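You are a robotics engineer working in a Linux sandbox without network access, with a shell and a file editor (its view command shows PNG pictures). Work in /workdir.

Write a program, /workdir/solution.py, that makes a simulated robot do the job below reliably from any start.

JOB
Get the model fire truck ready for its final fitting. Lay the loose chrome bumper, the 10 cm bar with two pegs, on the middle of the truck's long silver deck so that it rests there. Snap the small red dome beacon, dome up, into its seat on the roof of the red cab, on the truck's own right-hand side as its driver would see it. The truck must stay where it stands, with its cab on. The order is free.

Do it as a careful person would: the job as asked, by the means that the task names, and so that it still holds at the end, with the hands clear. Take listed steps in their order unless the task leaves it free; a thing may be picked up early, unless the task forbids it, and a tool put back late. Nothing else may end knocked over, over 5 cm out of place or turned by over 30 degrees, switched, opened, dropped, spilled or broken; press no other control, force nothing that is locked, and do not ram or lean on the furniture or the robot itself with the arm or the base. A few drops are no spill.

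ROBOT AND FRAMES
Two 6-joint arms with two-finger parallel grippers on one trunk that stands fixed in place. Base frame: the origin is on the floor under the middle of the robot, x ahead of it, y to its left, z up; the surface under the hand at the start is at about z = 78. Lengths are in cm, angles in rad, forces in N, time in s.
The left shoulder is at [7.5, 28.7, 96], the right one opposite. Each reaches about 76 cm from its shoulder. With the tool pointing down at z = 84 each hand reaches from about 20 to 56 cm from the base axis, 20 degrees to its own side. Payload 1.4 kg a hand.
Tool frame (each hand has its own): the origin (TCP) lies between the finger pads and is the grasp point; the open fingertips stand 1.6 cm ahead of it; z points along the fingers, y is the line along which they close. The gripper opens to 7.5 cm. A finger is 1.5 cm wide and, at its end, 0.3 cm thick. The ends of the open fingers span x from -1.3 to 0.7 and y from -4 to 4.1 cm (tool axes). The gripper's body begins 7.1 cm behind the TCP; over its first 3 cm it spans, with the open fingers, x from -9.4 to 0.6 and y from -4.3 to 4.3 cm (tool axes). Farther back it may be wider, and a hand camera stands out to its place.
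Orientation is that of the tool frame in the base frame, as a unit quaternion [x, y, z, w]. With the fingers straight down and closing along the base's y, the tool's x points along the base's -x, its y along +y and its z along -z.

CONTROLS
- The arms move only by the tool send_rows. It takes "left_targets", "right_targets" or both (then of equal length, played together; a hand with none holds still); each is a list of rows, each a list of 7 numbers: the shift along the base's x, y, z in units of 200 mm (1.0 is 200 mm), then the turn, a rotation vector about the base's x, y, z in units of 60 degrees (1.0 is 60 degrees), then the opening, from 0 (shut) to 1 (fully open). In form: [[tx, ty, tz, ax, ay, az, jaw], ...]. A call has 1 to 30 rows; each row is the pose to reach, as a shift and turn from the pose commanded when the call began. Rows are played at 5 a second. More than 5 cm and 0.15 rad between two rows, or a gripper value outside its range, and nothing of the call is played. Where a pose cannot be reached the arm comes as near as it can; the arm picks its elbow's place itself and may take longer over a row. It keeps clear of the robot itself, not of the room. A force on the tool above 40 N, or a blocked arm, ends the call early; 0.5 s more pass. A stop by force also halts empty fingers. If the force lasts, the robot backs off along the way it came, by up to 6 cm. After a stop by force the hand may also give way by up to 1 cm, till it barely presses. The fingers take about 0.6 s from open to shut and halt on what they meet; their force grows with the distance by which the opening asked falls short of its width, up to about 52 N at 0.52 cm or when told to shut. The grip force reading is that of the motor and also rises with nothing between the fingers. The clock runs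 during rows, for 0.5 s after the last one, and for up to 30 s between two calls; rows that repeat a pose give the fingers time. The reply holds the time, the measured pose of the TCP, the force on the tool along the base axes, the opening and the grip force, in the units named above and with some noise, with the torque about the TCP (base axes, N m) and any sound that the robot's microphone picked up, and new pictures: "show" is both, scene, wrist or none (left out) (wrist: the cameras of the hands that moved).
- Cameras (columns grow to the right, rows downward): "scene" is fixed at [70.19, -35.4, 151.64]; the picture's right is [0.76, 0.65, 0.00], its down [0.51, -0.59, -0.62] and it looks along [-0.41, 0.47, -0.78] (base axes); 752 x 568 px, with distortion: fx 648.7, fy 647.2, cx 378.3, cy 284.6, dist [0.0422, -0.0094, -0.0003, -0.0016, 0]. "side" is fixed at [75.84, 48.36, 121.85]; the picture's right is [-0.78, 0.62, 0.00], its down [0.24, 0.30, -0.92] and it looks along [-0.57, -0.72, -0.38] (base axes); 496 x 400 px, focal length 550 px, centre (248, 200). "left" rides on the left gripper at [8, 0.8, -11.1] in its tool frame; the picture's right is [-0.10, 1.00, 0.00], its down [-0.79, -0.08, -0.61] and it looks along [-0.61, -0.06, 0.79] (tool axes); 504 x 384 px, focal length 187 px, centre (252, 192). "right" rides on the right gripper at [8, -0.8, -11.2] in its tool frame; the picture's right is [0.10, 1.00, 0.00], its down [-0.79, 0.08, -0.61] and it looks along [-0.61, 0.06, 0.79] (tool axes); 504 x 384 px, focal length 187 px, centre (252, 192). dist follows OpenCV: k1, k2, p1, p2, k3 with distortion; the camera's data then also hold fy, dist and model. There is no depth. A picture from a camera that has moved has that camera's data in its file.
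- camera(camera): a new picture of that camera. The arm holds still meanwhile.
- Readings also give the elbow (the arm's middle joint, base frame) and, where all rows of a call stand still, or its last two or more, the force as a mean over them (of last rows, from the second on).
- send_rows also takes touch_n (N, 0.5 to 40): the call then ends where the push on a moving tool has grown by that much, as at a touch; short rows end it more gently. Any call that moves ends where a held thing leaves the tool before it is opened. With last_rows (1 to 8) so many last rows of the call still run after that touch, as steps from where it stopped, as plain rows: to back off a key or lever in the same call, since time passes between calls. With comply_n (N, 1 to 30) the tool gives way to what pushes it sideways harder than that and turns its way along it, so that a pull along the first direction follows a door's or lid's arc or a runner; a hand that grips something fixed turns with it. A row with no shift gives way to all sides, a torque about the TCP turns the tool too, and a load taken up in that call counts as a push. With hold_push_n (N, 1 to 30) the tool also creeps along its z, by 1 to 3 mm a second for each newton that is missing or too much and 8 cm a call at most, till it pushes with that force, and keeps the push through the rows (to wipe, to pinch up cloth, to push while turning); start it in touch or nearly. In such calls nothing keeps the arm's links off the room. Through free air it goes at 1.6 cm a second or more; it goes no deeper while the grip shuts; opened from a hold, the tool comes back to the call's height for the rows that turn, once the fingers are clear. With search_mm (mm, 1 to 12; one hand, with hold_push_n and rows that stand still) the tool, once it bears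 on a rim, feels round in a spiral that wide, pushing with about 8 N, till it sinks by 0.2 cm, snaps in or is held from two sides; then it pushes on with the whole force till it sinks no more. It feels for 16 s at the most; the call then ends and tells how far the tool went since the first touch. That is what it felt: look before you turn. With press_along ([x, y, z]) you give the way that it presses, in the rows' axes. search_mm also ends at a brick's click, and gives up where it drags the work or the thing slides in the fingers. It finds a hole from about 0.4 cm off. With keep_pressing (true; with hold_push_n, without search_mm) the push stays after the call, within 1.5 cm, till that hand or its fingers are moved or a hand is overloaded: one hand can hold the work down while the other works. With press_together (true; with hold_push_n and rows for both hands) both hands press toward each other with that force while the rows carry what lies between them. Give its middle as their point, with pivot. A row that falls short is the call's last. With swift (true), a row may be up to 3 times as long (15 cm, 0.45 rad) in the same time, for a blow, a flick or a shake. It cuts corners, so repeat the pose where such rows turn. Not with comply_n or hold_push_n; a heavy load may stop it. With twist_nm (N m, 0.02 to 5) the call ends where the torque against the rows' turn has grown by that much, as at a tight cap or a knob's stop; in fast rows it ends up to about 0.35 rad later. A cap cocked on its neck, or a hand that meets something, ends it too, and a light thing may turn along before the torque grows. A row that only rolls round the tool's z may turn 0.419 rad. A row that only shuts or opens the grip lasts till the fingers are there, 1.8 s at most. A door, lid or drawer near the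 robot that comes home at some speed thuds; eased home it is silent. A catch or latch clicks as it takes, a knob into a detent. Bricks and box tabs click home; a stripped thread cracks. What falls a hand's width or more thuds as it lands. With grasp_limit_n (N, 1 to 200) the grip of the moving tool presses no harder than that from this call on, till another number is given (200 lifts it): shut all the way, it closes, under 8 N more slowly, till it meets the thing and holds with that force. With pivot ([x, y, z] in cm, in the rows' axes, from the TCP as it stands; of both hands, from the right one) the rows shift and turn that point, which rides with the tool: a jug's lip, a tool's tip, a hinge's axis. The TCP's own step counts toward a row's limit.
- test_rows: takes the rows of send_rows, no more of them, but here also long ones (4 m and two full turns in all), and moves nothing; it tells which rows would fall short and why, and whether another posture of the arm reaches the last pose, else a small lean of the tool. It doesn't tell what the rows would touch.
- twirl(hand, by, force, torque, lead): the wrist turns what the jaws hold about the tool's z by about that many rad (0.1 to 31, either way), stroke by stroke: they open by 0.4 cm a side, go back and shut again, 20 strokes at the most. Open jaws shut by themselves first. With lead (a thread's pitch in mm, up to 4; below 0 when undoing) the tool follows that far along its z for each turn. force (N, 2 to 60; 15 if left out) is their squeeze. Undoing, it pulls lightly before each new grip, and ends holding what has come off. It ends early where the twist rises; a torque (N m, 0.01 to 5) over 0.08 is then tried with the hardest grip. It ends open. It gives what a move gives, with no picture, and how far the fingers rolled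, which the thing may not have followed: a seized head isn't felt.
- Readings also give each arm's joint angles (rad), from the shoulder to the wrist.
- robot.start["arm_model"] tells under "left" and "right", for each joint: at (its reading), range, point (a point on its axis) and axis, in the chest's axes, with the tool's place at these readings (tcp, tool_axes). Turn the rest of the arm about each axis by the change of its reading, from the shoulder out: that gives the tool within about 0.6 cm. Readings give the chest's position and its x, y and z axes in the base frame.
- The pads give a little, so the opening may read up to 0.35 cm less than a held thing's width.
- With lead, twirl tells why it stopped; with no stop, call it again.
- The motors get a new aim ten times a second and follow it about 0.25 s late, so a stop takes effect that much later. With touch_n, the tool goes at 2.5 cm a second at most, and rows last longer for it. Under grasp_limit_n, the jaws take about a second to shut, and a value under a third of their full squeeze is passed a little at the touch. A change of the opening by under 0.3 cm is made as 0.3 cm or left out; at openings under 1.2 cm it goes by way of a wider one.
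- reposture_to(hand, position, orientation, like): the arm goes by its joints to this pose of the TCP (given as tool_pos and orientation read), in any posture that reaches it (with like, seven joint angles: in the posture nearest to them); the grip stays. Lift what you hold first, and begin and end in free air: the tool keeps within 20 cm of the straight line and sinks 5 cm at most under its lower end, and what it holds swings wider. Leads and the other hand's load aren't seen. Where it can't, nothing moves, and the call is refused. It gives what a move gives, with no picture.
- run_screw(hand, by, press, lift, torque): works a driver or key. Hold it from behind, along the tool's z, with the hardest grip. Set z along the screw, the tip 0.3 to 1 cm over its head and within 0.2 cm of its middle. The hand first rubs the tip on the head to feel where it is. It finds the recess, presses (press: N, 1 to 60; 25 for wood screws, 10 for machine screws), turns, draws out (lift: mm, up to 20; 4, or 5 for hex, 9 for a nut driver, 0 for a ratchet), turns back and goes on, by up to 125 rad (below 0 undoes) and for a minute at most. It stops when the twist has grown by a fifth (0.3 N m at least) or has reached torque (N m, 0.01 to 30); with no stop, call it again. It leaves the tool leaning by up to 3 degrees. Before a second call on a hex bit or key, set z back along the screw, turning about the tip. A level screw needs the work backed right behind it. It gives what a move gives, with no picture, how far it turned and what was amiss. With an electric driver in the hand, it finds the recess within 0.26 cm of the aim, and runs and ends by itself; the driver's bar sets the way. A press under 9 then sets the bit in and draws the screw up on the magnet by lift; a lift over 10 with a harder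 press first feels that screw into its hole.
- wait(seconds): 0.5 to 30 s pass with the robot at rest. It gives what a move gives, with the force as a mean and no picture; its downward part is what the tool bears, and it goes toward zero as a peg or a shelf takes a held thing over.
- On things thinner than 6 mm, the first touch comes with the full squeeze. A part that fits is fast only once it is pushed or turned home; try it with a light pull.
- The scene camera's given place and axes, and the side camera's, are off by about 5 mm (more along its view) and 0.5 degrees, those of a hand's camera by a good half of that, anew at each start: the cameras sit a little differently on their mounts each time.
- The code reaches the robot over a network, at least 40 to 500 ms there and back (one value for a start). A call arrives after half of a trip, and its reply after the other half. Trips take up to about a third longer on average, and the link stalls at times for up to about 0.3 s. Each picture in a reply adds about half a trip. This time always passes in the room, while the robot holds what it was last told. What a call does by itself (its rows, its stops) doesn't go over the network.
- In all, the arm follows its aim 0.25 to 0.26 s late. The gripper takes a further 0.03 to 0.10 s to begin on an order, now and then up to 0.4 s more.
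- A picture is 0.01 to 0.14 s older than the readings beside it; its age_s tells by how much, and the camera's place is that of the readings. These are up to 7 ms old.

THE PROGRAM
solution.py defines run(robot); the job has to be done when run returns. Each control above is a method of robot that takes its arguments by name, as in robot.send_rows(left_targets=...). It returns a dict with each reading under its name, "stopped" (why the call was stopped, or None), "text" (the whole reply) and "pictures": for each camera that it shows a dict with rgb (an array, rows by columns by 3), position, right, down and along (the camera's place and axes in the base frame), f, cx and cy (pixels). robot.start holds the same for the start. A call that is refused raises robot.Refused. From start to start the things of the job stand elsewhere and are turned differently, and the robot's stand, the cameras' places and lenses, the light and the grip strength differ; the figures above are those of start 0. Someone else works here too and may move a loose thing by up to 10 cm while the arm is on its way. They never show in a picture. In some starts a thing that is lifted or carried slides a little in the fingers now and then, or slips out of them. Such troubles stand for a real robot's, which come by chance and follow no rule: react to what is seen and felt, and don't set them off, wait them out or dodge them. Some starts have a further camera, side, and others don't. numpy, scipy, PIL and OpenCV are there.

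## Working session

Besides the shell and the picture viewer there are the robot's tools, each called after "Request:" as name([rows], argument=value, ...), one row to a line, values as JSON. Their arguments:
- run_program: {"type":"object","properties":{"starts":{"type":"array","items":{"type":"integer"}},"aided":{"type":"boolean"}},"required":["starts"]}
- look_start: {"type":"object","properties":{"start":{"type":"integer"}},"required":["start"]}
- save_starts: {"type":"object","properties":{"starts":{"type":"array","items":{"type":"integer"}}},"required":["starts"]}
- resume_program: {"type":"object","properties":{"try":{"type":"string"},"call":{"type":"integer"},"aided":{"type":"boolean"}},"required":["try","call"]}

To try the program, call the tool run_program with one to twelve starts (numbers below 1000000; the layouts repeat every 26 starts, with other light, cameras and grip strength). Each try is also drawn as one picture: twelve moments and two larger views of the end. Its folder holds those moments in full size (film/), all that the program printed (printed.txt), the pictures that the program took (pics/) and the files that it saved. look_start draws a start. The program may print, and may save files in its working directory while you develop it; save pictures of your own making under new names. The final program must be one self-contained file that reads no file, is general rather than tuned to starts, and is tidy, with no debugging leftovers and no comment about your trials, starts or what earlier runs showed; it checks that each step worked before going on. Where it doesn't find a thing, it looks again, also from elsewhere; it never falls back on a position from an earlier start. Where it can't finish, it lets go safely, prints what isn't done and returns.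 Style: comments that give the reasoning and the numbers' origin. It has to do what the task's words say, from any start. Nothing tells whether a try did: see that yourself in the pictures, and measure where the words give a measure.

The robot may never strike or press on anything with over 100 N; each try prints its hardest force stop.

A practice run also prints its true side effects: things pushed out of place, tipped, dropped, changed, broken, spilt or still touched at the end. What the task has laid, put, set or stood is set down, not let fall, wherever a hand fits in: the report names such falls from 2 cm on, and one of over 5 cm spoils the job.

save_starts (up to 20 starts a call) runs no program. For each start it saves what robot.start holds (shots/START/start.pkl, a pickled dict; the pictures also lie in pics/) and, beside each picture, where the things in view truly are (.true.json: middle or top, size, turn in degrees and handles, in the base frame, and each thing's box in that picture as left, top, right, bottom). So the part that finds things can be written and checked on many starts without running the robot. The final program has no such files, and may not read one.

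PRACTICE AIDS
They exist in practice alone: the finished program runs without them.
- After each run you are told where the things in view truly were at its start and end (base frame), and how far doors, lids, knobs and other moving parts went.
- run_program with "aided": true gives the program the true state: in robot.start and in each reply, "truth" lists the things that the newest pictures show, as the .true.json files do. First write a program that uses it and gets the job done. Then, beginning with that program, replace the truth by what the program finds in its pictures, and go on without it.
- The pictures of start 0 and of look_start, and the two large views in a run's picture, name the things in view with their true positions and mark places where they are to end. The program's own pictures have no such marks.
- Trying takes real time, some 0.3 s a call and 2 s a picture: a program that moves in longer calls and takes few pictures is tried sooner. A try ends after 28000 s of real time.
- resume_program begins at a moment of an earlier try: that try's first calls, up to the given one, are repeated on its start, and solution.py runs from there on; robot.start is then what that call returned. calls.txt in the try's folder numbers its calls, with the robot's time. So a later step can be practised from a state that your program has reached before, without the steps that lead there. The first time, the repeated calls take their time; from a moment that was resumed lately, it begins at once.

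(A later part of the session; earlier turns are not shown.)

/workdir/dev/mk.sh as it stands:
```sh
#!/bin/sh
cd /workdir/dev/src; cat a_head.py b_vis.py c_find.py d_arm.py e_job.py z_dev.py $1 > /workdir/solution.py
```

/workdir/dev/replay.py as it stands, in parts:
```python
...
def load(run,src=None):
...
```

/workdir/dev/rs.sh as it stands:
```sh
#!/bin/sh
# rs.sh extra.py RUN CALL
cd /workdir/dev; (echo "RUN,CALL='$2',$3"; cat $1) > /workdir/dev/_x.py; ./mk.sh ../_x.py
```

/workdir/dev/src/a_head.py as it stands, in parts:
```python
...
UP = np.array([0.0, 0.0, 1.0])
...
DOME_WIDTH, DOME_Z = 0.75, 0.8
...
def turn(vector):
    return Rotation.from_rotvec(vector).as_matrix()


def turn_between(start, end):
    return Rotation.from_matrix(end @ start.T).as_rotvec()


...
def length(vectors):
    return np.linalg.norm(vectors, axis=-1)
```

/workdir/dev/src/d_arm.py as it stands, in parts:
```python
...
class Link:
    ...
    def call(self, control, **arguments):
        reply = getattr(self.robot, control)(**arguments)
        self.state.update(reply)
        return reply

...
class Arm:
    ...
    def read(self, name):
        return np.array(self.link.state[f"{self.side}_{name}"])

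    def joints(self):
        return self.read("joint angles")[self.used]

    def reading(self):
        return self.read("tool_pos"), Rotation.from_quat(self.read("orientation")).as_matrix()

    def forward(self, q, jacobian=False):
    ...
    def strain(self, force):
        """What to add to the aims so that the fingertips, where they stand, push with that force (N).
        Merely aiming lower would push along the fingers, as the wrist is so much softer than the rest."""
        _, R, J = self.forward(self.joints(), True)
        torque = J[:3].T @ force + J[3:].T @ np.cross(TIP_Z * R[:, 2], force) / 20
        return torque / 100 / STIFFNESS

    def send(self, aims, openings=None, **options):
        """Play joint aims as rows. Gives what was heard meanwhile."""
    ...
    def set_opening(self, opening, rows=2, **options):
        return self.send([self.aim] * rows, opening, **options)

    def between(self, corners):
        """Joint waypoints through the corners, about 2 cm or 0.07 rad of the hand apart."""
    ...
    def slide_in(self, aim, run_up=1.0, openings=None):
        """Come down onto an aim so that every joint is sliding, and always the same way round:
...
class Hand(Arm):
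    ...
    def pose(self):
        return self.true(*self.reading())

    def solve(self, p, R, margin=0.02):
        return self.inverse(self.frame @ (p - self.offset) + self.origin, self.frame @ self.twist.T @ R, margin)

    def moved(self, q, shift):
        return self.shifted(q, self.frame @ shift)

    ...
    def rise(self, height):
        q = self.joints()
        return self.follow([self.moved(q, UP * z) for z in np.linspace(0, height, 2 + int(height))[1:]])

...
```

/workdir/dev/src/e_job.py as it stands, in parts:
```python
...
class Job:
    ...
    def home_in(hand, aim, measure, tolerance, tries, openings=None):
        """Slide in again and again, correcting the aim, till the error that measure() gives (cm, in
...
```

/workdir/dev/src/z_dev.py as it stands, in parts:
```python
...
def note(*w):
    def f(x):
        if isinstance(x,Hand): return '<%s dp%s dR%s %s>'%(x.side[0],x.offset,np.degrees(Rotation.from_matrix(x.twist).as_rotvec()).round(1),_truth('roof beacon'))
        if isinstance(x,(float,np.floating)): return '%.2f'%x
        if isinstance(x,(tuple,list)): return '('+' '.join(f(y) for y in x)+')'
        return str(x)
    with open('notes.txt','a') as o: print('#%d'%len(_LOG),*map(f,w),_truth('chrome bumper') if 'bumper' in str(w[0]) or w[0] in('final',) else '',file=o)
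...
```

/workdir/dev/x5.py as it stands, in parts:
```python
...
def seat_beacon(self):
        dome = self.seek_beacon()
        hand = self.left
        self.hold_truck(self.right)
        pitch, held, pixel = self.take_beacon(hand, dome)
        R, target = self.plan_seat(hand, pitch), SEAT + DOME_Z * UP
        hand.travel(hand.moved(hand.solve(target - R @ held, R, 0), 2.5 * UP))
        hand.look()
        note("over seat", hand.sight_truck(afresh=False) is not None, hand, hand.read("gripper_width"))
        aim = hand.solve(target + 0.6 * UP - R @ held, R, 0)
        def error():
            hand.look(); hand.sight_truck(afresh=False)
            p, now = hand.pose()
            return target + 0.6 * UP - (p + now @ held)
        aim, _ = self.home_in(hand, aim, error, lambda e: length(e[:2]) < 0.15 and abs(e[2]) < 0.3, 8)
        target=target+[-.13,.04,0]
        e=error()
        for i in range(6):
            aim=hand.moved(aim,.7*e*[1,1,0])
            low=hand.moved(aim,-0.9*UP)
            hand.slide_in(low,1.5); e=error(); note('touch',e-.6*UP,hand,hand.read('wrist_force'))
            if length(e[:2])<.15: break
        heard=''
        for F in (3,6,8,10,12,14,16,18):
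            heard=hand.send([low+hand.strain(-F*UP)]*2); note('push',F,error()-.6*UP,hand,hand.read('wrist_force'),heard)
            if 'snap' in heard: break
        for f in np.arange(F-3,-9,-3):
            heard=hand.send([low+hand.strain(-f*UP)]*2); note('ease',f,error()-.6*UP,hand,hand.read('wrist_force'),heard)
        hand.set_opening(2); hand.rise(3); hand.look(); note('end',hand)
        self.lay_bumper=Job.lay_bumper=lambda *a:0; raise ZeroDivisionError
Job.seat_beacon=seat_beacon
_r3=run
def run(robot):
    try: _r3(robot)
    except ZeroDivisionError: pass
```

Request:
resume_program(try="042_start0", call=39, aided=true)

```text
start 0: the program ran to its end; ended at 96 s after 38 calls; force stops 0; side effects: truck is still touched; picture: runs/045_start0/film.png
truly, at the start (base frame, cm): chrome bumper middle [51.4, -10.1, 79.4], turned 105.0 degrees; truck deck top [40.2, -13.8, 83.8], turned -90.0 degrees; truck cab middle [40.0, 4.8, 83.8], turned -90.0 degrees; front left wheel middle [35.8, 2.5, 80.1], turned to -0.0 degrees (shut 0.0, open 360.0); boom rest middle [40.0, -2.7, 85.1], turned -90.0 degrees; model fire truck middle [39.9, -12.9, 82.1], turned -90.0 degrees; rear left wheel middle [36.5, -25.4, 80.1], turned to -0.0 degrees (shut 0.0, open 360.0); front right wheel middle [44.2, 2.5, 80.1], turned to -0.0 degrees (shut 0.0, open 360.0); rear right wheel middle [43.4, -25.4, 80.1], turned to -0.0 degrees (shut 0.0, open 360.0); roof beacon middle [52.0, 2.0, 78.6], turned -90.0 degrees
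truly, at the end (base frame, cm): chrome bumper middle [51.4, -10.1, 79.4], turned 105.0 degrees; truck deck top [40.2, -14.0, 83.8], turned -90.0 degrees; truck cab middle [40.2, 4.4, 83.8], turned -91.0 degrees; rear right wheel middle [43.4, -25.6, 80.1], turned to 5.7 degrees (shut 0.0, open 360.0); rear left wheel middle [36.5, -25.6, 80.1], turned to 5.4 degrees (shut 0.0, open 360.0); boom rest middle [40.0, -2.9, 85.1], turned -90.0 degrees; model fire truck middle [39.9, -13.1, 82.1], turned -90.0 degrees; front right wheel middle [44.2, 2.3, 80.1], turned to 5.6 degrees (shut 0.0, open 360.0); front left wheel middle [35.8, 2.3, 80.1], turned to 5.6 degrees (shut 0.0, open 360.0); roof beacon middle [54.2, 7.8, 78.4], turned -128.0 degrees; wax tin middle [60.5, -53.0, 78.7], turned -90.0 degrees; mirror stay middle [78.7, 10.0, 78.4], turned -90.0 degrees; mirror head middle [80.2, 8.0, 78.5], turned -90.0 degrees; mirror strut middle [81.3, 8.0, 78.5], turned -90.0 degrees; mirror stay middle [81.7, 6.6, 78.5], turned -90.0 degrees; mirror stay middle [82.0, 9.6, 78.5], turned -90.0 degrees
truly, parts that move: front left wheel turns from 0 (shut) to 360 (open) degrees: -0 at the start, -0 to 5.6 on the way, 5.6 at the end; rear left wheel turns from 0 (shut) to 360 (open) degrees: -0 at the start, -0 to 5.4 on the way, 5.4 at the end; front right wheel turns from 0 (shut) to 360 (open) degrees: -0 at the start, -0 to 5.7 on the way, 5.6 at the end; rear right wheel turns from 0 (shut) to 360 (open) degrees: -0 at the start, -0 to 5.7 on the way, 5.7 at the end; clothes peg leg turns from 0 (shut) to 14 (open) degrees: -0 at the start, -0 to -0 on the way, -0 at the end
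   #75 heard: thud
```

```bash
cd /workdir/runs; d=$(ls -d 0* | tail -1); sed -n '/over seat/,$p' $d/notes.txt | sed 's/<l dp.*dR\[[^]]*\]//'
```

```text
#35 over seat True  be[ 2.7  0.3 90.8] t3 y-70> 0.67 
#37   home_in [ 0.14 -0.17  0.24] 
#39   home_in [-0.07 -0.01  0.02] 
#42 touch [ 0.05 -0.02  0.03]  be[ 2.6  0.3 87.9] t5 y-72> [ 2.6 -1.7  0.2] 
#44 push 3 [ 0.05 -0.07 -0.02]  be[ 2.6  0.3 87.9] t5 y-72> [-1.9  1.6  2. ]  
#46 push 6 [ 0.07 -0.09 -0.03]  be[ 2.6  0.3 87.9] t5 y-72> [-1.3  1.6  4.8]  
#48 push 8 [ 0.07 -0.08 -0.01]  be[ 2.6  0.4 87.9] t5 y-72> [-3.   1.6  6.1]  
#50 push 10 [ 0.04 -0.08 -0.02]  be[ 2.6  0.4 87.9] t5 y-72> [-1.5  1.9  8.5]  
#52 push 12 [ 0.04 -0.08 -0.01]  be[ 2.6  0.4 87.9] t5 y-72> [ 0.8 -0.3 11.8]  
#54 push 14 [ 0.04 -0.07 -0.  ]  be[ 2.6  0.4 87.9] t5 y-72> [-0.1  0.8 13.9]  
#56 push 16 [ 0.08 -0.08 -0.02]  be[ 2.6  0.4 87.9] t6 y-72> [-1.7  1.3 14.5]  
#58 push 18 [ 0.07 -0.11 -0.  ]  be[ 2.6  0.4 87.9] t6 y-72> [-0.9  1.3 17.1]  
#60 ease 15 [ 0.07 -0.06 -0.  ]  be[ 2.6  0.4 87.9] t6 y-72> [-2.5  1.9 15.2]  
#62 ease 12 [ 0.06 -0.1  -0.03]  be[ 2.6  0.4 87.9] t6 y-72> [-0.9  0.1 11.6]  
#64 ease 9 [ 0.04 -0.1  -0.01]  be[ 2.6  0.4 87.9] t6 y-72> [-1.5 -0.4  8.5]  
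#66 ease 6 [ 0.06 -0.07 -0.02]  be[ 2.6  0.4 87.9] t6 y-72> [-1.3  0.5  6.8]  
#68 ease 3 [ 0.08 -0.06  0.02]  be[ 2.6  0.4 87.9] t6 y-72> [-0.6  0.5  4.8]  
#70 ease 0 [ 0.06 -0.06  0.  ]  be[ 2.6  0.4 87.9] t6 y-72> [-0.4  0.2  0.8]  
#72 ease -3 [-0.02 -0.01 -0.12]  be[ 2.8  0.3 88. ] t7 y-72> [-1.8  1.3 -2.2]  
#74 ease -6 [-1.05  0.63 -1.15]  be[ 3.7 -0.3 89.1] t10 y-72> [ 0.9  0.9 -1.6]  
#77 end  be[14.   3.4 78.4] t100 y-128> 
#77 cpu 7.75 
```

```bash
cd /workdir/dev; python3 - <<'E'
import pickle
L=pickle.load(open('/workdir/runs/045_start0/log.pkl','rb'))
print([t for t in L[43][1]['truth'] if 'beacon' in t['name']])
s=open('x5.py').read()
a=s.index("        heard=''"); b=s.index("        hand.set_opening(2)")
new='''        heard=''
        def tipped(q,w):
            p,Rr,J=hand.forward(q,True); w=hand.frame@w
            arm=-Rr@held+DOME_Z*UP
            return q+np.linalg.solve(J,np.r_[np.cross(w,arm),20*w])
        fw=turn(UP*np.radians(-29))[:,0]; sd=np.cross(UP,fw)
        F=10
        for a,b in ((0,0),(2,0),(4,0),(6,0),(3,0),(0,0),(-2,0),(-4,0),(-6,0),(-3,0),(0,0),(0,2),(0,4),(0,6),(0,3),(0,0),(0,-2),(0,-4),(0,-6)):
            q=tipped(low,np.radians(a*sd+b*fw))
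            R0=hand.pose()[1] if (a,b)==(0,0) and not heard and F==10 and 'R0' not in dir() else R0
            heard=hand.send([q+hand.strain(-F*UP)]*2); w=np.degrees(turn_between(R0,hand.pose()[1])); note('rock',(a,b),np.array([w@sd,w@fw]),error()-.6*UP,hand,hand.read('wrist_force'),heard,hand.read('gripper_width'))
            if 'snap' in heard: break
        low=q
        for f in np.arange(F-3,-9,-3):
            heard=hand.send([low+hand.strain(-f*UP)]*2); note('ease',f,error()-.6*UP,hand,hand.read('wrist_force'),heard)
'''
open('x6.py','w').write(s[:a]+new+s[b:])
E
./rs.sh x6.py 042_start0 39
```

```text
[{'name': 'roof beacon', 'centre': [42.7, 4.9, 87.9], 'size': [0.9, 0.9, 1.2], 'yaw': -72.0, 'tilt': 5, 'foot_top_z': [87.2, 88.5]}]
```

Request:
resume_program(try="042_start0", call=39, aided=true)

```text
start 0: the program crashed; ended at 70 s after 4 calls; force stops 0; side effects: truck is still touched; beacon is still touched; picture: runs/046_start0/film.png
truly, at the start (base frame, cm): chrome bumper middle [51.4, -10.1, 79.4], turned 105.0 degrees; truck deck top [40.2, -13.8, 83.8], turned -90.0 degrees; truck cab middle [40.0, 4.8, 83.8], turned -90.0 degrees; front left wheel middle [35.8, 2.5, 80.1], turned to -0.0 degrees (shut 0.0, open 360.0); boom rest middle [40.0, -2.7, 85.1], turned -90.0 degrees; model fire truck middle [39.9, -12.9, 82.1], turned -90.0 degrees; rear left wheel middle [36.5, -25.4, 80.1], turned to -0.0 degrees (shut 0.0, open 360.0); front right wheel middle [44.2, 2.5, 80.1], turned to -0.0 degrees (shut 0.0, open 360.0); rear right wheel middle [43.4, -25.4, 80.1], turned to -0.0 degrees (shut 0.0, open 360.0); roof beacon middle [52.0, 2.0, 78.6], turned -90.0 degrees
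truly, at the end (base frame, cm): chrome bumper middle [51.4, -10.1, 79.4], turned 105.0 degrees; truck deck top [40.2, -14.0, 83.8], turned -90.0 degrees; truck cab middle [40.1, 4.5, 83.8], turned -91.0 degrees; roof beacon middle [42.8, 4.9, 87.9], turned -72.0 degrees; rear right wheel middle [43.4, -25.6, 80.1], turned to 4.8 degrees (shut 0.0, open 360.0); rear left wheel middle [36.5, -25.6, 80.1], turned to 4.7 degrees (shut 0.0, open 360.0); boom rest middle [40.0, -2.8, 85.1], turned -90.0 degrees; front right wheel middle [44.2, 2.3, 80.1], turned to 4.7 degrees (shut 0.0, open 360.0); front left wheel middle [35.8, 2.3, 80.1], turned to 4.7 degrees (shut 0.0, open 360.0); model fire truck middle [39.9, -13.1, 82.1], turned -90.0 degrees; wax tin middle [60.5, -53.0, 78.7], turned -90.0 degrees; mirror stay middle [78.7, 10.0, 78.4], turned -90.0 degrees; mirror head middle [80.2, 8.0, 78.5], turned -90.0 degrees; mirror strut middle [81.3, 8.0, 78.5], turned -90.0 degrees; mirror stay middle [81.7, 6.6, 78.5], turned -90.0 degrees; mirror stay middle [82.0, 9.6, 78.5], turned -90.0 degrees
truly, parts that move: front left wheel turns from 0 (shut) to 360 (open) degrees: -0 at the start, -0 to 4.7 on the way, 4.7 at the end; rear left wheel turns from 0 (shut) to 360 (open) degrees: -0 at the start, -0 to 4.7 on the way, 4.7 at the end; front right wheel turns from 0 (shut) to 360 (open) degrees: -0 at the start, -0 to 4.7 on the way, 4.7 at the end; rear right wheel turns from 0 (shut) to 360 (open) degrees: -0 at the start, -0 to 4.8 on the way, 4.8 at the end
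Traceback (most recent call last):
  File "solution.py", line 1188, in run
    try: _r3(robot)
         ~~~^^^^^^^
  File "solution.py", line 1142, in run
    _run2(robot)
    ~~~~~^^^^^^^
  File "solution.py", line 1128, in run
    try: _run(robot)
         ~~~~^^^^^^^
  File "solution.py", line 1086, in run
    step()
    ~~~~^^
  File "solution.py", line 1178, in seat_beacon
    heard=hand.send([q+hand.strain(-F*UP)]*2); w=np.degrees(turn_between(R0,hand.pose()[1])); note('rock',(a,b),np.array([w@sd,w@fw]),error()-.6*UP,hand,hand.read('wrist_force'),heard,hand.read('gripper_width'))
  File "solution.py", line 506, in send
    reply = self.link.call("send_rows", **{f"{self.side}_targets": np.array(rows).tolist()}, **options)
  File "solution.py", line 1104, in _dev_call
    r=_call(self,control,**kw); _S['link']=self
  File "solution.py", line 410, in call
    reply = getattr(self.robot, control)(**arguments)
Refused: row 1 steps farther than a row can; nothing moved
```

```bash
cd /workdir/runs; d=$(ls -d 0* | tail -1); sed -n '/over seat/,$p' $d/notes.txt | sed 's/<l dp.*dR\[[^]]*\]//'
```

```text
#35 over seat True  be[ 2.7  0.3 90.8] t3 y-70> 0.67 
#37   home_in [ 0.14 -0.17  0.24] 
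#39   home_in [-0.07 -0.01  0.02] 
#42 touch [ 0.   -0.06 -0.  ]  be[ 2.7  0.4 87.9] t5 y-72> [ 1.9 -1.2 -0.2] 
#42 cpu 4.43 
```

```bash
cd /workdir/dev; sed -i 's/heard=hand.send(\[q+hand.strain(-F\*UP)\]\*2); w=/q2=q+hand.strain(-F*UP); heard=hand.send(hand.between([hand.aim,q2])+[q2]); w=/' x6.py; ./rs.sh x6.py 042_start0 39
```

```text
(no output)
```

Request:
resume_program(try="042_start0", call=39, aided=true)

```text
start 0: the program ran to its end; ended at 108 s after 56 calls; force stops 0; side effects: truck is still touched; picture: runs/047_start0/film.png
truly, at the start (base frame, cm): chrome bumper middle [51.4, -10.1, 79.4], turned 105.0 degrees; truck deck top [40.2, -13.8, 83.8], turned -90.0 degrees; truck cab middle [40.0, 4.8, 83.8], turned -90.0 degrees; front left wheel middle [35.8, 2.5, 80.1], turned to -0.0 degrees (shut 0.0, open 360.0); boom rest middle [40.0, -2.7, 85.1], turned -90.0 degrees; model fire truck middle [39.9, -12.9, 82.1], turned -90.0 degrees; rear left wheel middle [36.5, -25.4, 80.1], turned to -0.0 degrees (shut 0.0, open 360.0); front right wheel middle [44.2, 2.5, 80.1], turned to -0.0 degrees (shut 0.0, open 360.0); rear right wheel middle [43.4, -25.4, 80.1], turned to -0.0 degrees (shut 0.0, open 360.0); roof beacon middle [52.0, 2.0, 78.6], turned -90.0 degrees
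truly, at the end (base frame, cm): chrome bumper middle [51.4, -10.1, 79.4], turned 105.0 degrees; truck deck top [40.2, -14.0, 83.8], turned -90.0 degrees; truck cab middle [40.2, 4.4, 83.8], turned -91.0 degrees; rear right wheel middle [43.4, -25.6, 80.1], turned to 5.7 degrees (shut 0.0, open 360.0); rear left wheel middle [36.5, -25.6, 80.1], turned to 5.2 degrees (shut 0.0, open 360.0); boom rest middle [40.0, -2.9, 85.1], turned -90.0 degrees; model fire truck middle [39.9, -13.1, 82.1], turned -90.0 degrees; front right wheel middle [44.2, 2.3, 80.1], turned to 5.6 degrees (shut 0.0, open 360.0); front left wheel middle [35.8, 2.3, 80.1], turned to 5.6 degrees (shut 0.0, open 360.0); roof beacon middle [69.2, 6.6, 78.8], turned -31.0 degrees; wax tin middle [60.5, -53.0, 78.7], turned -90.0 degrees; mirror stay middle [78.7, 10.0, 78.4], turned -90.0 degrees; mirror head middle [80.2, 8.0, 78.5], turned -90.0 degrees; mirror strut middle [81.3, 8.0, 78.5], turned -90.0 degrees; mirror stay middle [81.7, 6.6, 78.5], turned -90.0 degrees; mirror stay middle [82.0, 9.6, 78.5], turned -90.0 degrees
truly, parts that move: front left wheel turns from 0 (shut) to 360 (open) degrees: -0 at the start, -0 to 5.7 on the way, 5.6 at the end; rear left wheel turns from 0 (shut) to 360 (open) degrees: -0 at the start, -0 to 5.2 on the way, 5.2 at the end; front right wheel turns from 0 (shut) to 360 (open) degrees: -0 at the start, -0 to 5.7 on the way, 5.6 at the end; rear right wheel turns from 0 (shut) to 360 (open) degrees: -0 at the start, -0 to 5.8 on the way, 5.7 at the end
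   #93 heard: thud
```

```bash
cd /workdir/runs; d=$(ls -d 0* | tail -1); sed -n '/over seat/,$p' $d/notes.txt | sed 's/<l dp.*dR\[[^]]*\]//'
```

```text
#35 over seat True  be[ 2.7  0.3 90.8] t3 y-70> 0.67 
#37   home_in [ 0.14 -0.17  0.24] 
#39   home_in [-0.07 -0.01  0.02] 
#42 touch [ 0.04 -0.07 -0.  ]  be[ 2.6  0.4 87.9] t5 y-72> [-2.9  1.6 -2.2] 
#44 rock (0 0) [0.3  0.18] [ 0.04 -0.05  0.02]  be[ 2.6  0.4 87.9] t5 y-72> [-1.9  0.8  9.1]  0.63 
#46 rock (2 0) [1.77 0.3 ] [ 0.02 -0.05  0.04]  be[ 2.6  0.3 87.9] t4 y-72> [-1.8  1.3  8.5]  0.63 
#48 rock (4 0) [3.83 0.38] [ 0.02 -0.03  0.01]  be[ 2.6  0.3 87.9] t2 y-72> [-2.7  2.   8.8]  0.63 
#50 rock (6 0) [5.65 0.5 ] [-0.02 -0.   -0.02]  be[ 2.7  0.3 87.9] t0 y-72> [-3.5  2.3  8.4]  0.63 
#52 rock (3 0) [3.34 0.39] [ 0.   -0.03 -0.  ]  be[ 2.6  0.3 87.9] t2 y-72> [ 1.8 -1.4 11.1]  0.63 
#54 rock (0 0) [0.55 0.23] [ 0.04 -0.06  0.02]  be[ 2.6  0.3 87.9] t5 y-72> [ 2.1 -1.7 10.7]  0.63 
#56 rock (-2 0) [-1.18  0.09] [ 0.07 -0.07  0.  ]  be[ 2.6  0.3 87.9] t7 y-72> [ 2.7 -1.3 11.3]  0.63 
#58 rock (-4 0) [-3.62 -0.03] [ 0.12 -0.1   0.05]  be[ 2.6  0.4 87.9] t9 y-72> [ 1.1 -1.   9.9]  0.63 
#60 rock (-6 0) [-5.76 -0.22] [ 0.12 -0.08  0.05]  be[ 2.6  0.4 87.9] t12 y-73> [ 1.7 -0.6 10.7]  0.63 
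#62 rock (-3 0) [-2.97  0.17] [ 0.11 -0.08  0.03]  be[ 2.6  0.4 87.9] t9 y-72> [-2.8  1.8  8.5]  0.63 
#64 rock (0 0) [-0.05  0.27] [ 0.08 -0.08  0.03]  be[ 2.6  0.3 87.9] t6 y-72> [-2.5  1.7  8.1]  0.63 
#66 rock (0 2) [0.03 1.48] [ 0.1  -0.06 -0.01]  be[ 2.6  0.3 87.9] t6 y-72> [-2.8  2.2  8.7]  0.63 
#68 rock (0 4) [0.11 3.73] [ 0.11 -0.04  0.01]  be[ 2.6  0.3 87.9] t7 y-72> [-1.6  0.9  9.7]  0.63 
#70 rock (0 6) [-0.1   5.38] [ 0.13 -0.03  0.03]  be[ 2.6  0.3 87.9] t8 y-72> [-3.1  1.6  8.3]  0.63 
#72 rock (0 3) [0.13 3.84] [ 0.13 -0.03 -0.  ]  be[ 2.6  0.3 87.9] t7 y-72> [-0.5 -0.3 10.3]  0.63 
#74 rock (0 0) [0.5  0.96] [ 0.08 -0.08  0.02]  be[ 2.6  0.3 87.9] t6 y-72> [ 0.4 -1.7 11.2]  0.63 
#76 rock (0 -2) [ 0.82 -1.07] [ 0.06 -0.08  0.16]  be[ 2.6  0.4 87.7] t6 y-72> [ 0.  -1.5  9.7]  0.63 
#78 rock (0 -4) [ 0.73 -2.88] [ 0.03 -0.07  0.18]  be[ 2.6  0.4 87.7] t7 y-72> [ 2.5 -1.2 10.7]  0.63 
#80 rock (0 -6) [ 0.95 -5.23] [ 0.03 -0.13  0.22]  be[ 2.6  0.5 87.7] t8 y-72> [ 2.9 -1.4 10.9]  0.63 
#82 ease 7 [ 0.06 -0.12  0.22]  be[ 2.6  0.5 87.7] t8 y-72> [-0.1 -0.1  8.1]  
#84 ease 4 [ 0.05 -0.13  0.21]  be[ 2.6  0.5 87.7] t8 y-72> [-1.7  0.2  3.5]  
#86 ease 1 [ 0.05 -0.13  0.2 ]  be[ 2.6  0.5 87.7] t8 y-72> [ 1.9 -1.   1. ]  
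#88 ease -2 [ 0.01 -0.11  0.09]  be[ 2.6  0.3 87.8] t9 y-72> [ 3.1 -1.7 -0.8]  
#90 ease -5 [-0.69  0.47 -0.96]  be[ 3.3 -0.1 88.9] t11 y-72> [-0.1  0.3 -1.6]  
#92 ease -8 [-1.58  1.08 -2.36]  be[ 4.2 -0.8 90.3] t14 y-73> [-2.1  1.1 -2.7]  
#95 end  be[29.   2.2 78.8] t104 y-31(old)> 
#95 cpu 7.95 
```

```bash
cd /workdir/dev; python3 - <<'E'
s=open('x5.py').read()
a=s.index("        target=target+"); b=s.index("        hand.set_opening(2)")
new='''        target=target+[-.1,.04,0]
        def tipped(q,w):
            p,Rr,J=hand.forward(q,True); w=hand.frame@w
            arm=-Rr@held+DOME_Z*UP
            return q+np.linalg.solve(J,np.r_[np.cross(w,arm),20*w])
        fw=turn(UP*np.radians(-29))[:,0]; sd=np.cross(UP,fw)
        def go(tag,q,F):
            q2=q+hand.strain(np.array(F,float)); heard=hand.send(hand.between([hand.aim,q2])+[q2]); 
            note(tag,np.array(F,float),error()-.6*UP,hand,hand.read('wrist_force'),heard,hand.read('gripper_width')); return heard
        z=lambda: _S['roof beacon']['centre'][2]
        for trial in range(TRIALS):
            e=error(); aim=hand.moved(hand.joints(),e)
            aim, _ = self.home_in(hand, aim, error, lambda e: length(e[:2]) < 0.12 and abs(e[2]) < 0.2, 8)
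            for i in range(6):
                low=hand.moved(aim,-0.8*UP)
                hand.slide_in(low,1.5); e=error(); note('TRIAL',trial,e-.6*UP,hand,hand.read('wrist_force'))
                if length(e[:2])<.15: break
                aim=hand.moved(aim,.7*e*[1,1,0])
            heard=''
            if trial%2==0:
                heard=go('push',low,[0,0,-8])
                for k in range(12):
                    if z()<87.75: break
                    a=k*np.pi/2+(k//4)*.7; r=2.5+k//4
                    heard=go('circle',low,[r*np.cos(a),r*np.sin(a),-8])
            else:
                r=self.link.call('send_rows',left_targets=[[0,0,0,0,0,0,0]]*3,hold_push_n=10,search_mm=3,press_along=[0,0,-1])
                heard=r['text'][r['text'].find('heard'):][:12]; note('search',error()-.6*UP,hand,hand.read('wrist_force'),heard,r['stopped'])
                low=hand.joints(); hand.aim=low+hand.strain(-hand.read('wrist_force'))
            if z()<87.75:
                q=low
                for a,b in ((0,0),(3,0),(6,0),(3,3),(3,-3),(-3,0)):
                    if 'snap' in heard: break
                    q=tipped(low,np.radians(a*sd+b*fw)); heard=go('rock%d,%d'%(a,b),q,[0,0,-9])
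                if 'snap' in heard:
                    for f in (-5,-2,0,2,4,6,9):
                        if 'pop' in go('ease',q,[0,0,f]): break
            hand.rise(2)
'''
open('x7.py','w').write('TRIALS=4\n'+s[:a]+new+s[b:])
E
./rs.sh x7.py 042_start0 39
```

```text
(no output)
```

Request:
resume_program(try="042_start0", call=39, aided=true)

```text
start 0: the program ran to its end; ended at 224 s after 147 calls; force stops 0; side effects: truck was pushed out of place; cab was pushed out of place; truck is still touched; picture: runs/048_start0/film.png
truly, at the start (base frame, cm): chrome bumper middle [51.4, -10.1, 79.4], turned 105.0 degrees; truck deck top [40.2, -13.8, 83.8], turned -90.0 degrees; truck cab middle [40.0, 4.8, 83.8], turned -90.0 degrees; front left wheel middle [35.8, 2.5, 80.1], turned to -0.0 degrees (shut 0.0, open 360.0); boom rest middle [40.0, -2.7, 85.1], turned -90.0 degrees; model fire truck middle [39.9, -12.9, 82.1], turned -90.0 degrees; rear left wheel middle [36.5, -25.4, 80.1], turned to -0.0 degrees (shut 0.0, open 360.0); front right wheel middle [44.2, 2.5, 80.1], turned to -0.0 degrees (shut 0.0, open 360.0); rear right wheel middle [43.4, -25.4, 80.1], turned to -0.0 degrees (shut 0.0, open 360.0); roof beacon middle [52.0, 2.0, 78.6], turned -90.0 degrees
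truly, at the end (base frame, cm): chrome bumper middle [51.4, -10.1, 79.4], turned 105.0 degrees; truck deck top [40.4, -19.7, 83.8], turned -90.0 degrees; truck cab middle [41.1, -3.2, 87.1], turned -85.0 degrees; model fire truck middle [40.2, -18.8, 82.1], turned -90.0 degrees; front right wheel middle [44.4, -3.3, 80.1], turned to 154.6 degrees (shut 0.0, open 360.0); rear right wheel middle [43.8, -31.2, 80.1], turned to 34.6 degrees (shut 0.0, open 360.0); roof beacon middle [37.8, 7.4, 78.5], turned -128.0 degrees; rear left wheel middle [36.9, -31.3, 80.1], turned to 140.5 degrees (shut 0.0, open 360.0); front left wheel middle [35.9, -3.4, 80.1], turned to 153.2 degrees (shut 0.0, open 360.0); boom rest middle [41.5, -8.5, 85.1], turned -89.0 degrees; mirror stay middle [78.7, 10.0, 78.4], turned -90.0 degrees; wax tin middle [60.5, -53.0, 78.7], turned -90.0 degrees; mirror head middle [80.2, 8.0, 78.5], turned -90.0 degrees; mirror strut middle [81.3, 8.0, 78.5], turned -90.0 degrees; mirror stay middle [81.7, 6.6, 78.5], turned -90.0 degrees; mirror stay middle [82.0, 9.6, 78.5], turned -90.0 degrees
truly, parts that move: front left wheel turns from 0 (shut) to 360 (open) degrees: -0 at the start, -6.7 to 153.4 on the way, 153.2 at the end; rear left wheel turns from 0 (shut) to 360 (open) degrees: -0 at the start, -0 to 140.5 on the way, 140.5 at the end; front right wheel turns from 0 (shut) to 360 (open) degrees: -0 at the start, -6.4 to 155 on the way, 154.6 at the end; rear right wheel turns from 0 (shut) to 360 (open) degrees: -0 at the start, -7.4 to 34.7 on the way, 34.6 at the end
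   #77 heard: snap
   #115 the left tool went since the first touch: [2.87, -1.07, -1.59]
   #115 heard: pop
   #115 stopped in row 3 (left hand): it sank and bears again, or is held from two sides; the commanded pose is now the measured one
   #169 the left tool went since the first touch: [0.92, 0.09, -1.38]
```

```bash
cd /workdir/runs; d=$(ls -d 0* | tail -1); sed -n '/over seat/,$p' $d/notes.txt | grep -v home_in | sed 's/<l dp.*dR\[[^]]*\]//'
```

```text
#35 over seat True  be[ 2.7  0.3 90.8] t3 y-70> 0.67 
#50 TRIAL 0 [ 0.05 -0.06 -0.02]  be[ 2.6  0.3 87.9] t5 y-72> [-5.3  3.7 -0.7] 
#52 push [ 0.  0. -8.] [ 0.07 -0.05 -0.01]  be[ 2.6  0.3 87.9] t5 y-72> [-2.8  1.   6.7]  0.63 
#54 circle [ 2.5  0.  -8. ] [ 0.15 -0.08  0.04]  be[ 2.7  0.3 87.9] t6 y-72> [-4.   2.1  6.6]  0.63 
#56 circle [ 0.   2.5 -8. ] [ 0.06 -0.05 -0.  ]  be[ 2.6  0.4 87.9] t5 y-72> [-0.4 -1.7  8.6]  0.63 
#58 circle [-2.5  0.  -8. ] [ 0.08 -0.07  0.  ]  be[ 2.6  0.4 87.9] t5 y-72> [-0.7  2.   7.5]  0.63 
#60 circle [-0.  -2.5 -8. ] [ 0.09 -0.09 -0.01]  be[ 2.6  0.4 87.9] t6 y-72> [-1.8  2.8  7. ]  0.63 
#62 circle [ 2.68  2.25 -8.  ] [ 0.17 -0.08  0.07]  be[ 2.7  0.4 87.9] t6 y-72> [-1.8 -3.2  7.9]  0.63 
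#64 circle [-2.25  2.68 -8.  ] [ 0.09 -0.07  0.01]  be[ 2.6  0.3 87.9] t6 y-72> [ 2.7 -2.7  8.1]  0.63 
#66 circle [-2.68 -2.25 -8.  ] [ 0.06 -0.02 -0.01]  be[ 2.6  0.3 87.9] t6 y-72> [1.2 2.3 7.6]  0.63 
#68 circle [ 2.25 -2.68 -8.  ] [ 0.05 -0.05 -0.04]  be[ 2.6  0.3 87.9] t7 y-72> [-4.3  2.7  6.9]  0.63 
#70 circle [ 0.76  4.43 -8.  ] [ 0.08 -0.07 -0.01]  be[ 2.6  0.3 87.9] t6 y-72> [-0.9 -3.3  7.7]  0.63 
#72 circle [-4.43  0.76 -8.  ] [ 0.09 -0.03  0.04]  be[ 2.6  0.4 87.9] t5 y-72> [2.3 0.1 8.6]  0.63 
#74 circle [-0.76 -4.43 -8.  ] [ 0.12 -0.08  0.19]  be[ 2.5  0.4 87.7] t7 y-73> [-1.2  4.1  5. ]  0.63 
#76 rock0,0 [ 0.  0. -9.] [ 0.14 -0.1   0.21]  be[ 2.5  0.4 87.7] t7 y-73> [-0.6 -1.4  8. ]  0.63 
#78 rock3,0 [ 0.  0. -9.] [ 0.11 -0.07  0.21]  be[ 2.6  0.4 87.7] t4 y-73> [-2.5  1.5  6.5] heard: snap 0.63 
#80 ease [ 0.  0. -5.] [ 0.09 -0.07  0.2 ]  be[ 2.6  0.4 87.7] t4 y-73> [-3.1  1.   5.1]  0.63 
#82 ease [ 0.  0. -2.] [ 0.09 -0.15  0.16]  be[ 2.6  0.4 87.7] t4 y-73> [-1.8  2.2  1.9]  0.63 
#84 ease [0. 0. 0.] [ 0.06 -0.1   0.2 ]  be[ 2.5  0.5 87.8] t4 y-73> [ 3.  -2.  -0.2]  0.63 
#86 ease [0. 0. 2.] [ 0.02 -0.    0.19]  be[ 2.5  0.5 88. ] t4 y-73> [-2.8  1.2 -1.9]  0.63 
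#88 ease [0. 0. 4.] [ 0.04 -0.01  0.36]  be[ 2.6  0.5 88.1] t4 y-73> [ 1.4 -1.2 -1.1]  0.63 
#90 ease [0. 0. 6.] [ 0.09 -0.19  0.28]  be[ 2.7  0.5 88.7] t5 y-73> [-2.1  0.1 -2.5]  0.63 
#92 ease [0. 0. 9.] [ 0.09 -0.2   0.31]  be[ 2.7  0.3 89.5] t6 y-73> [-1.2  0.9 -2.6]  0.63 
#104 TRIAL 1 [ 0.27 -0.18  0.19]  be[ 2.8  0.4 91.1] t8 y-73> [-5.8  3.7 -1. ] 
#106 TRIAL 1 [ 0.19 -0.11  0.19]  be[ 2.7  0.4 91.1] t7 y-73> [-3.7  0.9  0.3] 
#108 TRIAL 1 [ 0.32 -0.21  0.18]  be[ 2.8  0.4 91. ] t7 y-73> [-2.8  1.8  1.3] 
#110 TRIAL 1 [ 0.3  -0.26  0.21]  be[ 2.9  0.3 91. ] t7 y-73> [-1.9  1.9  1.2] 
#112 TRIAL 1 [ 0.37 -0.32  0.22]  be[ 2.9  0.2 90.9] t7 y-73> [-3.8  1.5  0.4] 
#114 TRIAL 1 [ 0.04 -0.1   0.49]  be[ 3.   0.4 90.6] t6 y-73> [-5.7  2.3 -0.9] 
#116 search [-3.    1.35  2.25]  be[ 4.7 -0.1 88.9] t14 y-73> [0.2 0.3 0.3] heard: pop
s stopped in row 3 (left hand): it sank and bears again, or is held from two sides; the commanded pose is now the measured one 
#126 TRIAL 2 [0.07 0.04 0.02]  be[ 1.8  1.3 91.1] t12 y-74> [-2.   2.6 -0.6] 
#128 push [ 0.  0. -8.] [ 0.26 -0.32  0.42]  be[ 1.6  1.4 90.9] t12 y-73> [ 1.1 -0.9  7.2]  0.63 
#130 circle [ 2.5  0.  -8. ] [-0.08 -0.44  0.44]  be[ 1.8  1.4 90.8] t12 y-73> [-1.3  0.   7. ]  0.63 
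#132 circle [ 0.   2.5 -8. ] [ 0.07 -0.52  0.49]  be[ 1.7  1.5 90.8] t12 y-73> [ 1.  -2.3  7.5]  0.63 
#134 circle [-2.5  0.  -8. ] [ 0.41 -0.25  0.51]  be[ 1.8  1.5 90.8] t12 y-73> [2.2 0.8 7.7]  0.63 
#136 circle [-0.  -2.5 -8. ] [ 0.26 -0.06  0.46]  be[ 1.7  1.5 90.8] t12 y-73> [0.  2.6 6.2]  0.63 
#138 circle [ 2.68  2.25 -8.  ] [-0.28 -0.62  0.53]  be[ 2.   1.6 90.8] t13 y-73> [ 0.  -3.5  6.6]  0.63 
#140 circle [-2.25  2.68 -8.  ] [ 0.19 -0.78  0.61]  be[ 1.8  1.7 90.7] t12 y-73> [ 2.3 -1.1  6.3]  0.63 
#142 circle [-2.68 -2.25 -8.  ] [ 0.4  -0.32  0.55]  be[ 1.8  1.8 90.7] t12 y-73> [-0.8  3.8  7. ]  0.63 
#144 circle [ 2.25 -2.68 -8.  ] [-0.29  0.09  0.63]  be[ 2.2  1.4 90.6] t13 y-73> [-2.1  3.   4.2]  0.63 
#146 circle [ 0.76  4.43 -8.  ] [ 0.75 -3.57  2.17]  be[ 1.   5.  88.3] t6 y-71> [-0.2 -0.2  3.2]  0.63 
#148 circle [-4.43  0.76 -8.  ] [ 4.23 -2.19  3.65]  be[-0.8  5.7 87.5] t1 y-73> [ 0.7 -0.1  2.9]  0.63 
#150 rock0,0 [ 0.  0. -9.] [ 2.04 -1.28  3.29]  be[ 1.1  5.1 87.8] t6 y-73> [-3.2  0.   0.4]  0.63 
#152 rock3,0 [ 0.  0. -9.] [ 2.38 -1.52  3.4 ]  be[ 0.8  5.3 87.7] t2 y-73> [-4.8  3.2 -1.1]  0.63 
#154 rock6,0 [ 0.  0. -9.] [ 2.02 -1.34  3.15]  be[ 1.1  5.1 87.9] t1 y-73> [-3.6  1.9 -1.3]  0.63 
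#156 rock3,3 [ 0.  0. -9.] [ 1.84 -1.39  3.93]  be[ 1.4  5.5 87.1] t3 y-73> [ 4.5 -3.   0.6]  0.63 
#158 rock3,-3 [ 0.  0. -9.] [ 1.96 -1.29  3.81]  be[ 1.4  5.3 87.2] t4 y-73> [ 4.  -2.8  0. ]  0.63 
#160 rock-3,0 [ 0.  0. -9.] [ 1.9  -1.58  3.98]  be[ 1.3  5.6 87.1] t8 y-73> [ 4.6 -2.7  0.8]  0.63 
#168 TRIAL 3 [-0.03  0.06  0.08]  be[ 3.3  3.9 91. ] t11 y-73> [ 1.5 -0.3  0.8] 
#170 search [-1.63  0.31  6.23]  be[ 4.8  4.5 85. ] t16 y-73> [0.9 0.7 3.7] ] None 
#172 rock0,0 [ 0.  0. -9.] [ 0.93 -1.74  9.84]  be[ 2.5  7.1 81.3] t8 y-72> [ 3.4 -1.8  1. ]  0.63 
#174 rock3,0 [ 0.  0. -9.] [ 0.75 -1.37  9.56]  be[ 2.6  7.  81.6] t6 y-72> [-6.4  4.5 -0.1]  0.63 
#176 rock6,0 [ 0.  0. -9.] [ 0.64 -1.29  9.32]  be[ 2.6  7.  81.8] t4 y-72> [-4.1  3.3 -0.5]  0.63 
#178 rock3,3 [ 0.  0. -9.] [-0.03 -1.36  9.84]  be[ 3.4  7.2 81.2] t7 y-72> [ 4.  -1.5 -0.3]  0.63 
#180 rock3,-3 [ 0.  0. -9.] [ 0.85 -1.08 10.15]  be[ 2.6  7.2 80.9] t6 y-72> [-3.   1.4 -0.9]  0.63 
#182 rock-3,0 [ 0.  0. -9.] [ 0.62 -1.3  10.36]  be[ 2.9  7.5 80.7] t11 y-73> [ 5.1 -2.2 -1.2]  0.63 
#186 end  be[-3.3 10.6 78.5] t104 y-128> 
#186 cpu 14.12 
```

```bash
cd /workdir/dev; python3 - <<'E'
s=open('x5.py').read()
a=s.index("        target=target+"); b=s.index("        hand.set_opening(2)")
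new='''        target=target+[-.1,.04,0]
        rng=np.random.default_rng(1); rec=[]
        def state():
            e=.6*UP-error(); p,Rr=hand.reading(); b=_S['roof beacon']
            return np.r_[e,(p+Rr@held-hand.origin)@hand.frame,np.array(b['centre'])-_S['truck cab']['centre'],b['tilt']]
        base=hand.moved(aim,[-.08,.04,0])
        for k in range(44):
            d=np.r_[rng.uniform(-.22,.22,2),0]
            low=hand.moved(base,d-0.75*UP)
            heard=hand.slide_in(low,1.5); s1=state()
            q2=low+hand.strain(-7*UP); heard+=hand.send(hand.between([hand.aim,q2])+[q2]); s2=state()
            rec.append((d,s1,s2)); note('peck',s1,s2[:6]-s1[:6],s2[6:],heard)
            if 'snap' in heard: break
            hand.send(hand.between([hand.aim,low])+[low]); hand.send([hand.moved(low,.5*UP),hand.moved(low,UP)])
        pickle.dump(rec,open('rec.pkl','wb'))
'''
open('x8.py','w').write(s[:a]+new+s[b:])
E
./rs.sh x8.py 042_start0 39
```

```text
(no output)
```

Request:
resume_program(try="042_start0", call=39, aided=true)

```text
start 0: the program ran to its end; ended at 76 s after 7 calls; force stops 0; side effects: truck is still touched; picture: runs/049_start0/film.png
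truly, at the start (base frame, cm): chrome bumper middle [51.4, -10.1, 79.4], turned 105.0 degrees; truck deck top [40.2, -13.8, 83.8], turned -90.0 degrees; truck cab middle [40.0, 4.8, 83.8], turned -90.0 degrees; front left wheel middle [35.8, 2.5, 80.1], turned to -0.0 degrees (shut 0.0, open 360.0); boom rest middle [40.0, -2.7, 85.1], turned -90.0 degrees; model fire truck middle [39.9, -12.9, 82.1], turned -90.0 degrees; rear left wheel middle [36.5, -25.4, 80.1], turned to -0.0 degrees (shut 0.0, open 360.0); front right wheel middle [44.2, 2.5, 80.1], turned to -0.0 degrees (shut 0.0, open 360.0); rear right wheel middle [43.4, -25.4, 80.1], turned to -0.0 degrees (shut 0.0, open 360.0); roof beacon middle [52.0, 2.0, 78.6], turned -90.0 degrees
truly, at the end (base frame, cm): chrome bumper middle [51.4, -10.1, 79.4], turned 105.0 degrees; truck deck top [40.2, -14.0, 83.8], turned -90.0 degrees; truck cab middle [39.8, 4.6, 83.8], turned -89.0 degrees; roof beacon middle [42.4, 5.0, 87.7], turned -71.0 degrees; rear right wheel middle [43.4, -25.6, 80.1], turned to 5.7 degrees (shut 0.0, open 360.0); rear left wheel middle [36.5, -25.6, 80.1], turned to 5.6 degrees (shut 0.0, open 360.0); boom rest middle [40.0, -2.9, 85.1], turned -90.0 degrees; front right wheel middle [44.2, 2.3, 80.1], turned to 5.6 degrees (shut 0.0, open 360.0); model fire truck middle [39.9, -13.1, 82.1], turned -90.0 degrees; front left wheel middle [35.8, 2.3, 80.1], turned to 5.5 degrees (shut 0.0, open 360.0); wax tin middle [60.5, -53.0, 78.7], turned -90.0 degrees; mirror stay middle [78.7, 10.0, 78.4], turned -90.0 degrees; mirror head middle [80.2, 8.0, 78.5], turned -90.0 degrees; mirror strut middle [81.3, 8.0, 78.5], turned -90.0 degrees; mirror stay middle [81.7, 6.6, 78.5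], turned -90.0 degrees; mirror stay middle [82.0, 9.6, 78.5], turned -90.0 degrees
truly, parts that move: front left wheel turns from 0 (shut) to 360 (open) degrees: -0 at the start, -0 to 5.6 on the way, 5.5 at the end; rear left wheel turns from 0 (shut) to 360 (open) degrees: -0 at the start, -0 to 5.7 on the way, 5.6 at the end; front right wheel turns from 0 (shut) to 360 (open) degrees: -0 at the start, -0 to 5.6 on the way, 5.6 at the end; rear right wheel turns from 0 (shut) to 360 (open) degrees: -0 at the start, -0 to 5.7 on the way, 5.7 at the end
   #42 heard: snap
```

```bash
cd /workdir/runs; d=$(ls -d 0* | tail -1); sed -n '/over seat/,$p' $d/notes.txt | grep -v home_in | sed 's/<l dp.*dR\[[^]]*\]//; s/  */ /g'
```

```text
#35 over seat True be[ 2.7 0.3 90.8] t3 y-70> 0.67 
#43 peck [-0.09 0.07 0.01 2.93 0.91 88.13 2.6 0.4 4.1 5. ] [ 0.01 -0.01 -0.22 -0.25 0.12 -0.32] [2.6 0.4 3.9 4. ] heard: snap 
#46 end be[ 2.6 0.4 87.7] t0 y-71> 
#46 cpu 6.17 
```

```bash
cd /workdir/dev; python3 - <<'E'
s=open('x8.py').read()
s=s.replace("            if 'snap' in heard: break\n","""            if 'snap' in heard:
                for a,b in ((0,-3),(0,3),(0,-6),(0,6),(-5,0),(0,-10),(0,10),(-10,0)):
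                    q2=tipped(low,np.radians(a*sd+b*fw))+hand.strain(-3*UP); heard=hand.send(hand.between([hand.aim,q2])+[q2])
                    note('  unsnap',(a,b),state()[6:],heard,hand.read('wrist_force'),hand.read('gripper_width'))
                    if 'pop' in heard: break
                else: break
                hand.send([q2+hand.strain(3*UP),hand.moved(q2+hand.strain(3*UP),.6*UP)]*1); hand.send([hand.aim])
                s=state(); note('  out',s)
                if _S['truck cab']['centre'][2]>83.9: break
                hand.send(hand.between([hand.aim,hand.moved(low,UP)])); continue
""").replace("        base=hand","""        def tipped(q,w):
            p,Rr,J=hand.forward(q,True); w=hand.frame@w
            arm=-Rr@held+DOME_Z*UP
            return q+np.linalg.solve(J,np.r_[np.cross(w,arm),20*w])
        fw=turn(UP*np.radians(-29))[:,0]; sd=np.cross(UP,fw)
        base=hand""").replace("default_rng(1)","default_rng(2)")
open('x8.py','w').write(s)
E
./rs.sh x8.py 042_start0 39
```

```text
(no output)
```

Request:
resume_program(try="042_start0", call=39, aided=true)

```text
start 0: the program ran to its end; ended at 379 s after 283 calls; force stops 0; side effects: truck is still touched; picture: runs/050_start0/film.png
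truly, at the start (base frame, cm): chrome bumper middle [51.4, -10.1, 79.4], turned 105.0 degrees; truck deck top [40.2, -13.8, 83.8], turned -90.0 degrees; truck cab middle [40.0, 4.8, 83.8], turned -90.0 degrees; front left wheel middle [35.8, 2.5, 80.1], turned to -0.0 degrees (shut 0.0, open 360.0); boom rest middle [40.0, -2.7, 85.1], turned -90.0 degrees; model fire truck middle [39.9, -12.9, 82.1], turned -90.0 degrees; rear left wheel middle [36.5, -25.4, 80.1], turned to -0.0 degrees (shut 0.0, open 360.0); front right wheel middle [44.2, 2.5, 80.1], turned to -0.0 degrees (shut 0.0, open 360.0); rear right wheel middle [43.4, -25.4, 80.1], turned to -0.0 degrees (shut 0.0, open 360.0); roof beacon middle [52.0, 2.0, 78.6], turned -90.0 degrees
truly, at the end (base frame, cm): chrome bumper middle [51.4, -10.1, 79.4], turned 105.0 degrees; truck deck top [40.2, -14.0, 83.8], turned -90.0 degrees; truck cab middle [39.9, 4.7, 83.8], turned -89.0 degrees; rear right wheel middle [43.5, -25.6, 80.1], turned to 5.6 degrees (shut 0.0, open 360.0); rear left wheel middle [36.6, -25.6, 80.1], turned to 5.5 degrees (shut 0.0, open 360.0); boom rest middle [40.0, -2.9, 85.1], turned -90.0 degrees; front right wheel middle [44.2, 2.3, 80.1], turned to 5.6 degrees (shut 0.0, open 360.0); model fire truck middle [39.9, -13.1, 82.1], turned -90.0 degrees; front left wheel middle [35.8, 2.3, 80.1], turned to 5.6 degrees (shut 0.0, open 360.0); roof beacon middle [47.0, 28.3, 78.5], turned 56.0 degrees; wax tin middle [60.5, -53.0, 78.7], turned -90.0 degrees; mirror stay middle [78.7, 10.0, 78.4], turned -90.0 degrees; mirror head middle [80.2, 8.0, 78.5], turned -90.0 degrees; mirror strut middle [81.3, 8.0, 78.5], turned -90.0 degrees; mirror stay middle [81.7, 6.6, 78.5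], turned -90.0 degrees; mirror stay middle [82.0, 9.6, 78.5], turned -90.0 degrees
truly, parts that move: front left wheel turns from 0 (shut) to 360 (open) degrees: -0 at the start, -0 to 5.7 on the way, 5.6 at the end; rear left wheel turns from 0 (shut) to 360 (open) degrees: -0 at the start, -0 to 5.6 on the way, 5.5 at the end; front right wheel turns from 0 (shut) to 360 (open) degrees: -0 at the start, -0 to 5.7 on the way, 5.6 at the end; rear right wheel turns from 0 (shut) to 360 (open) degrees: -0 at the start, -0 to 5.8 on the way, 5.6 at the end
   #42 heard: snap
   #56 heard: pop
```

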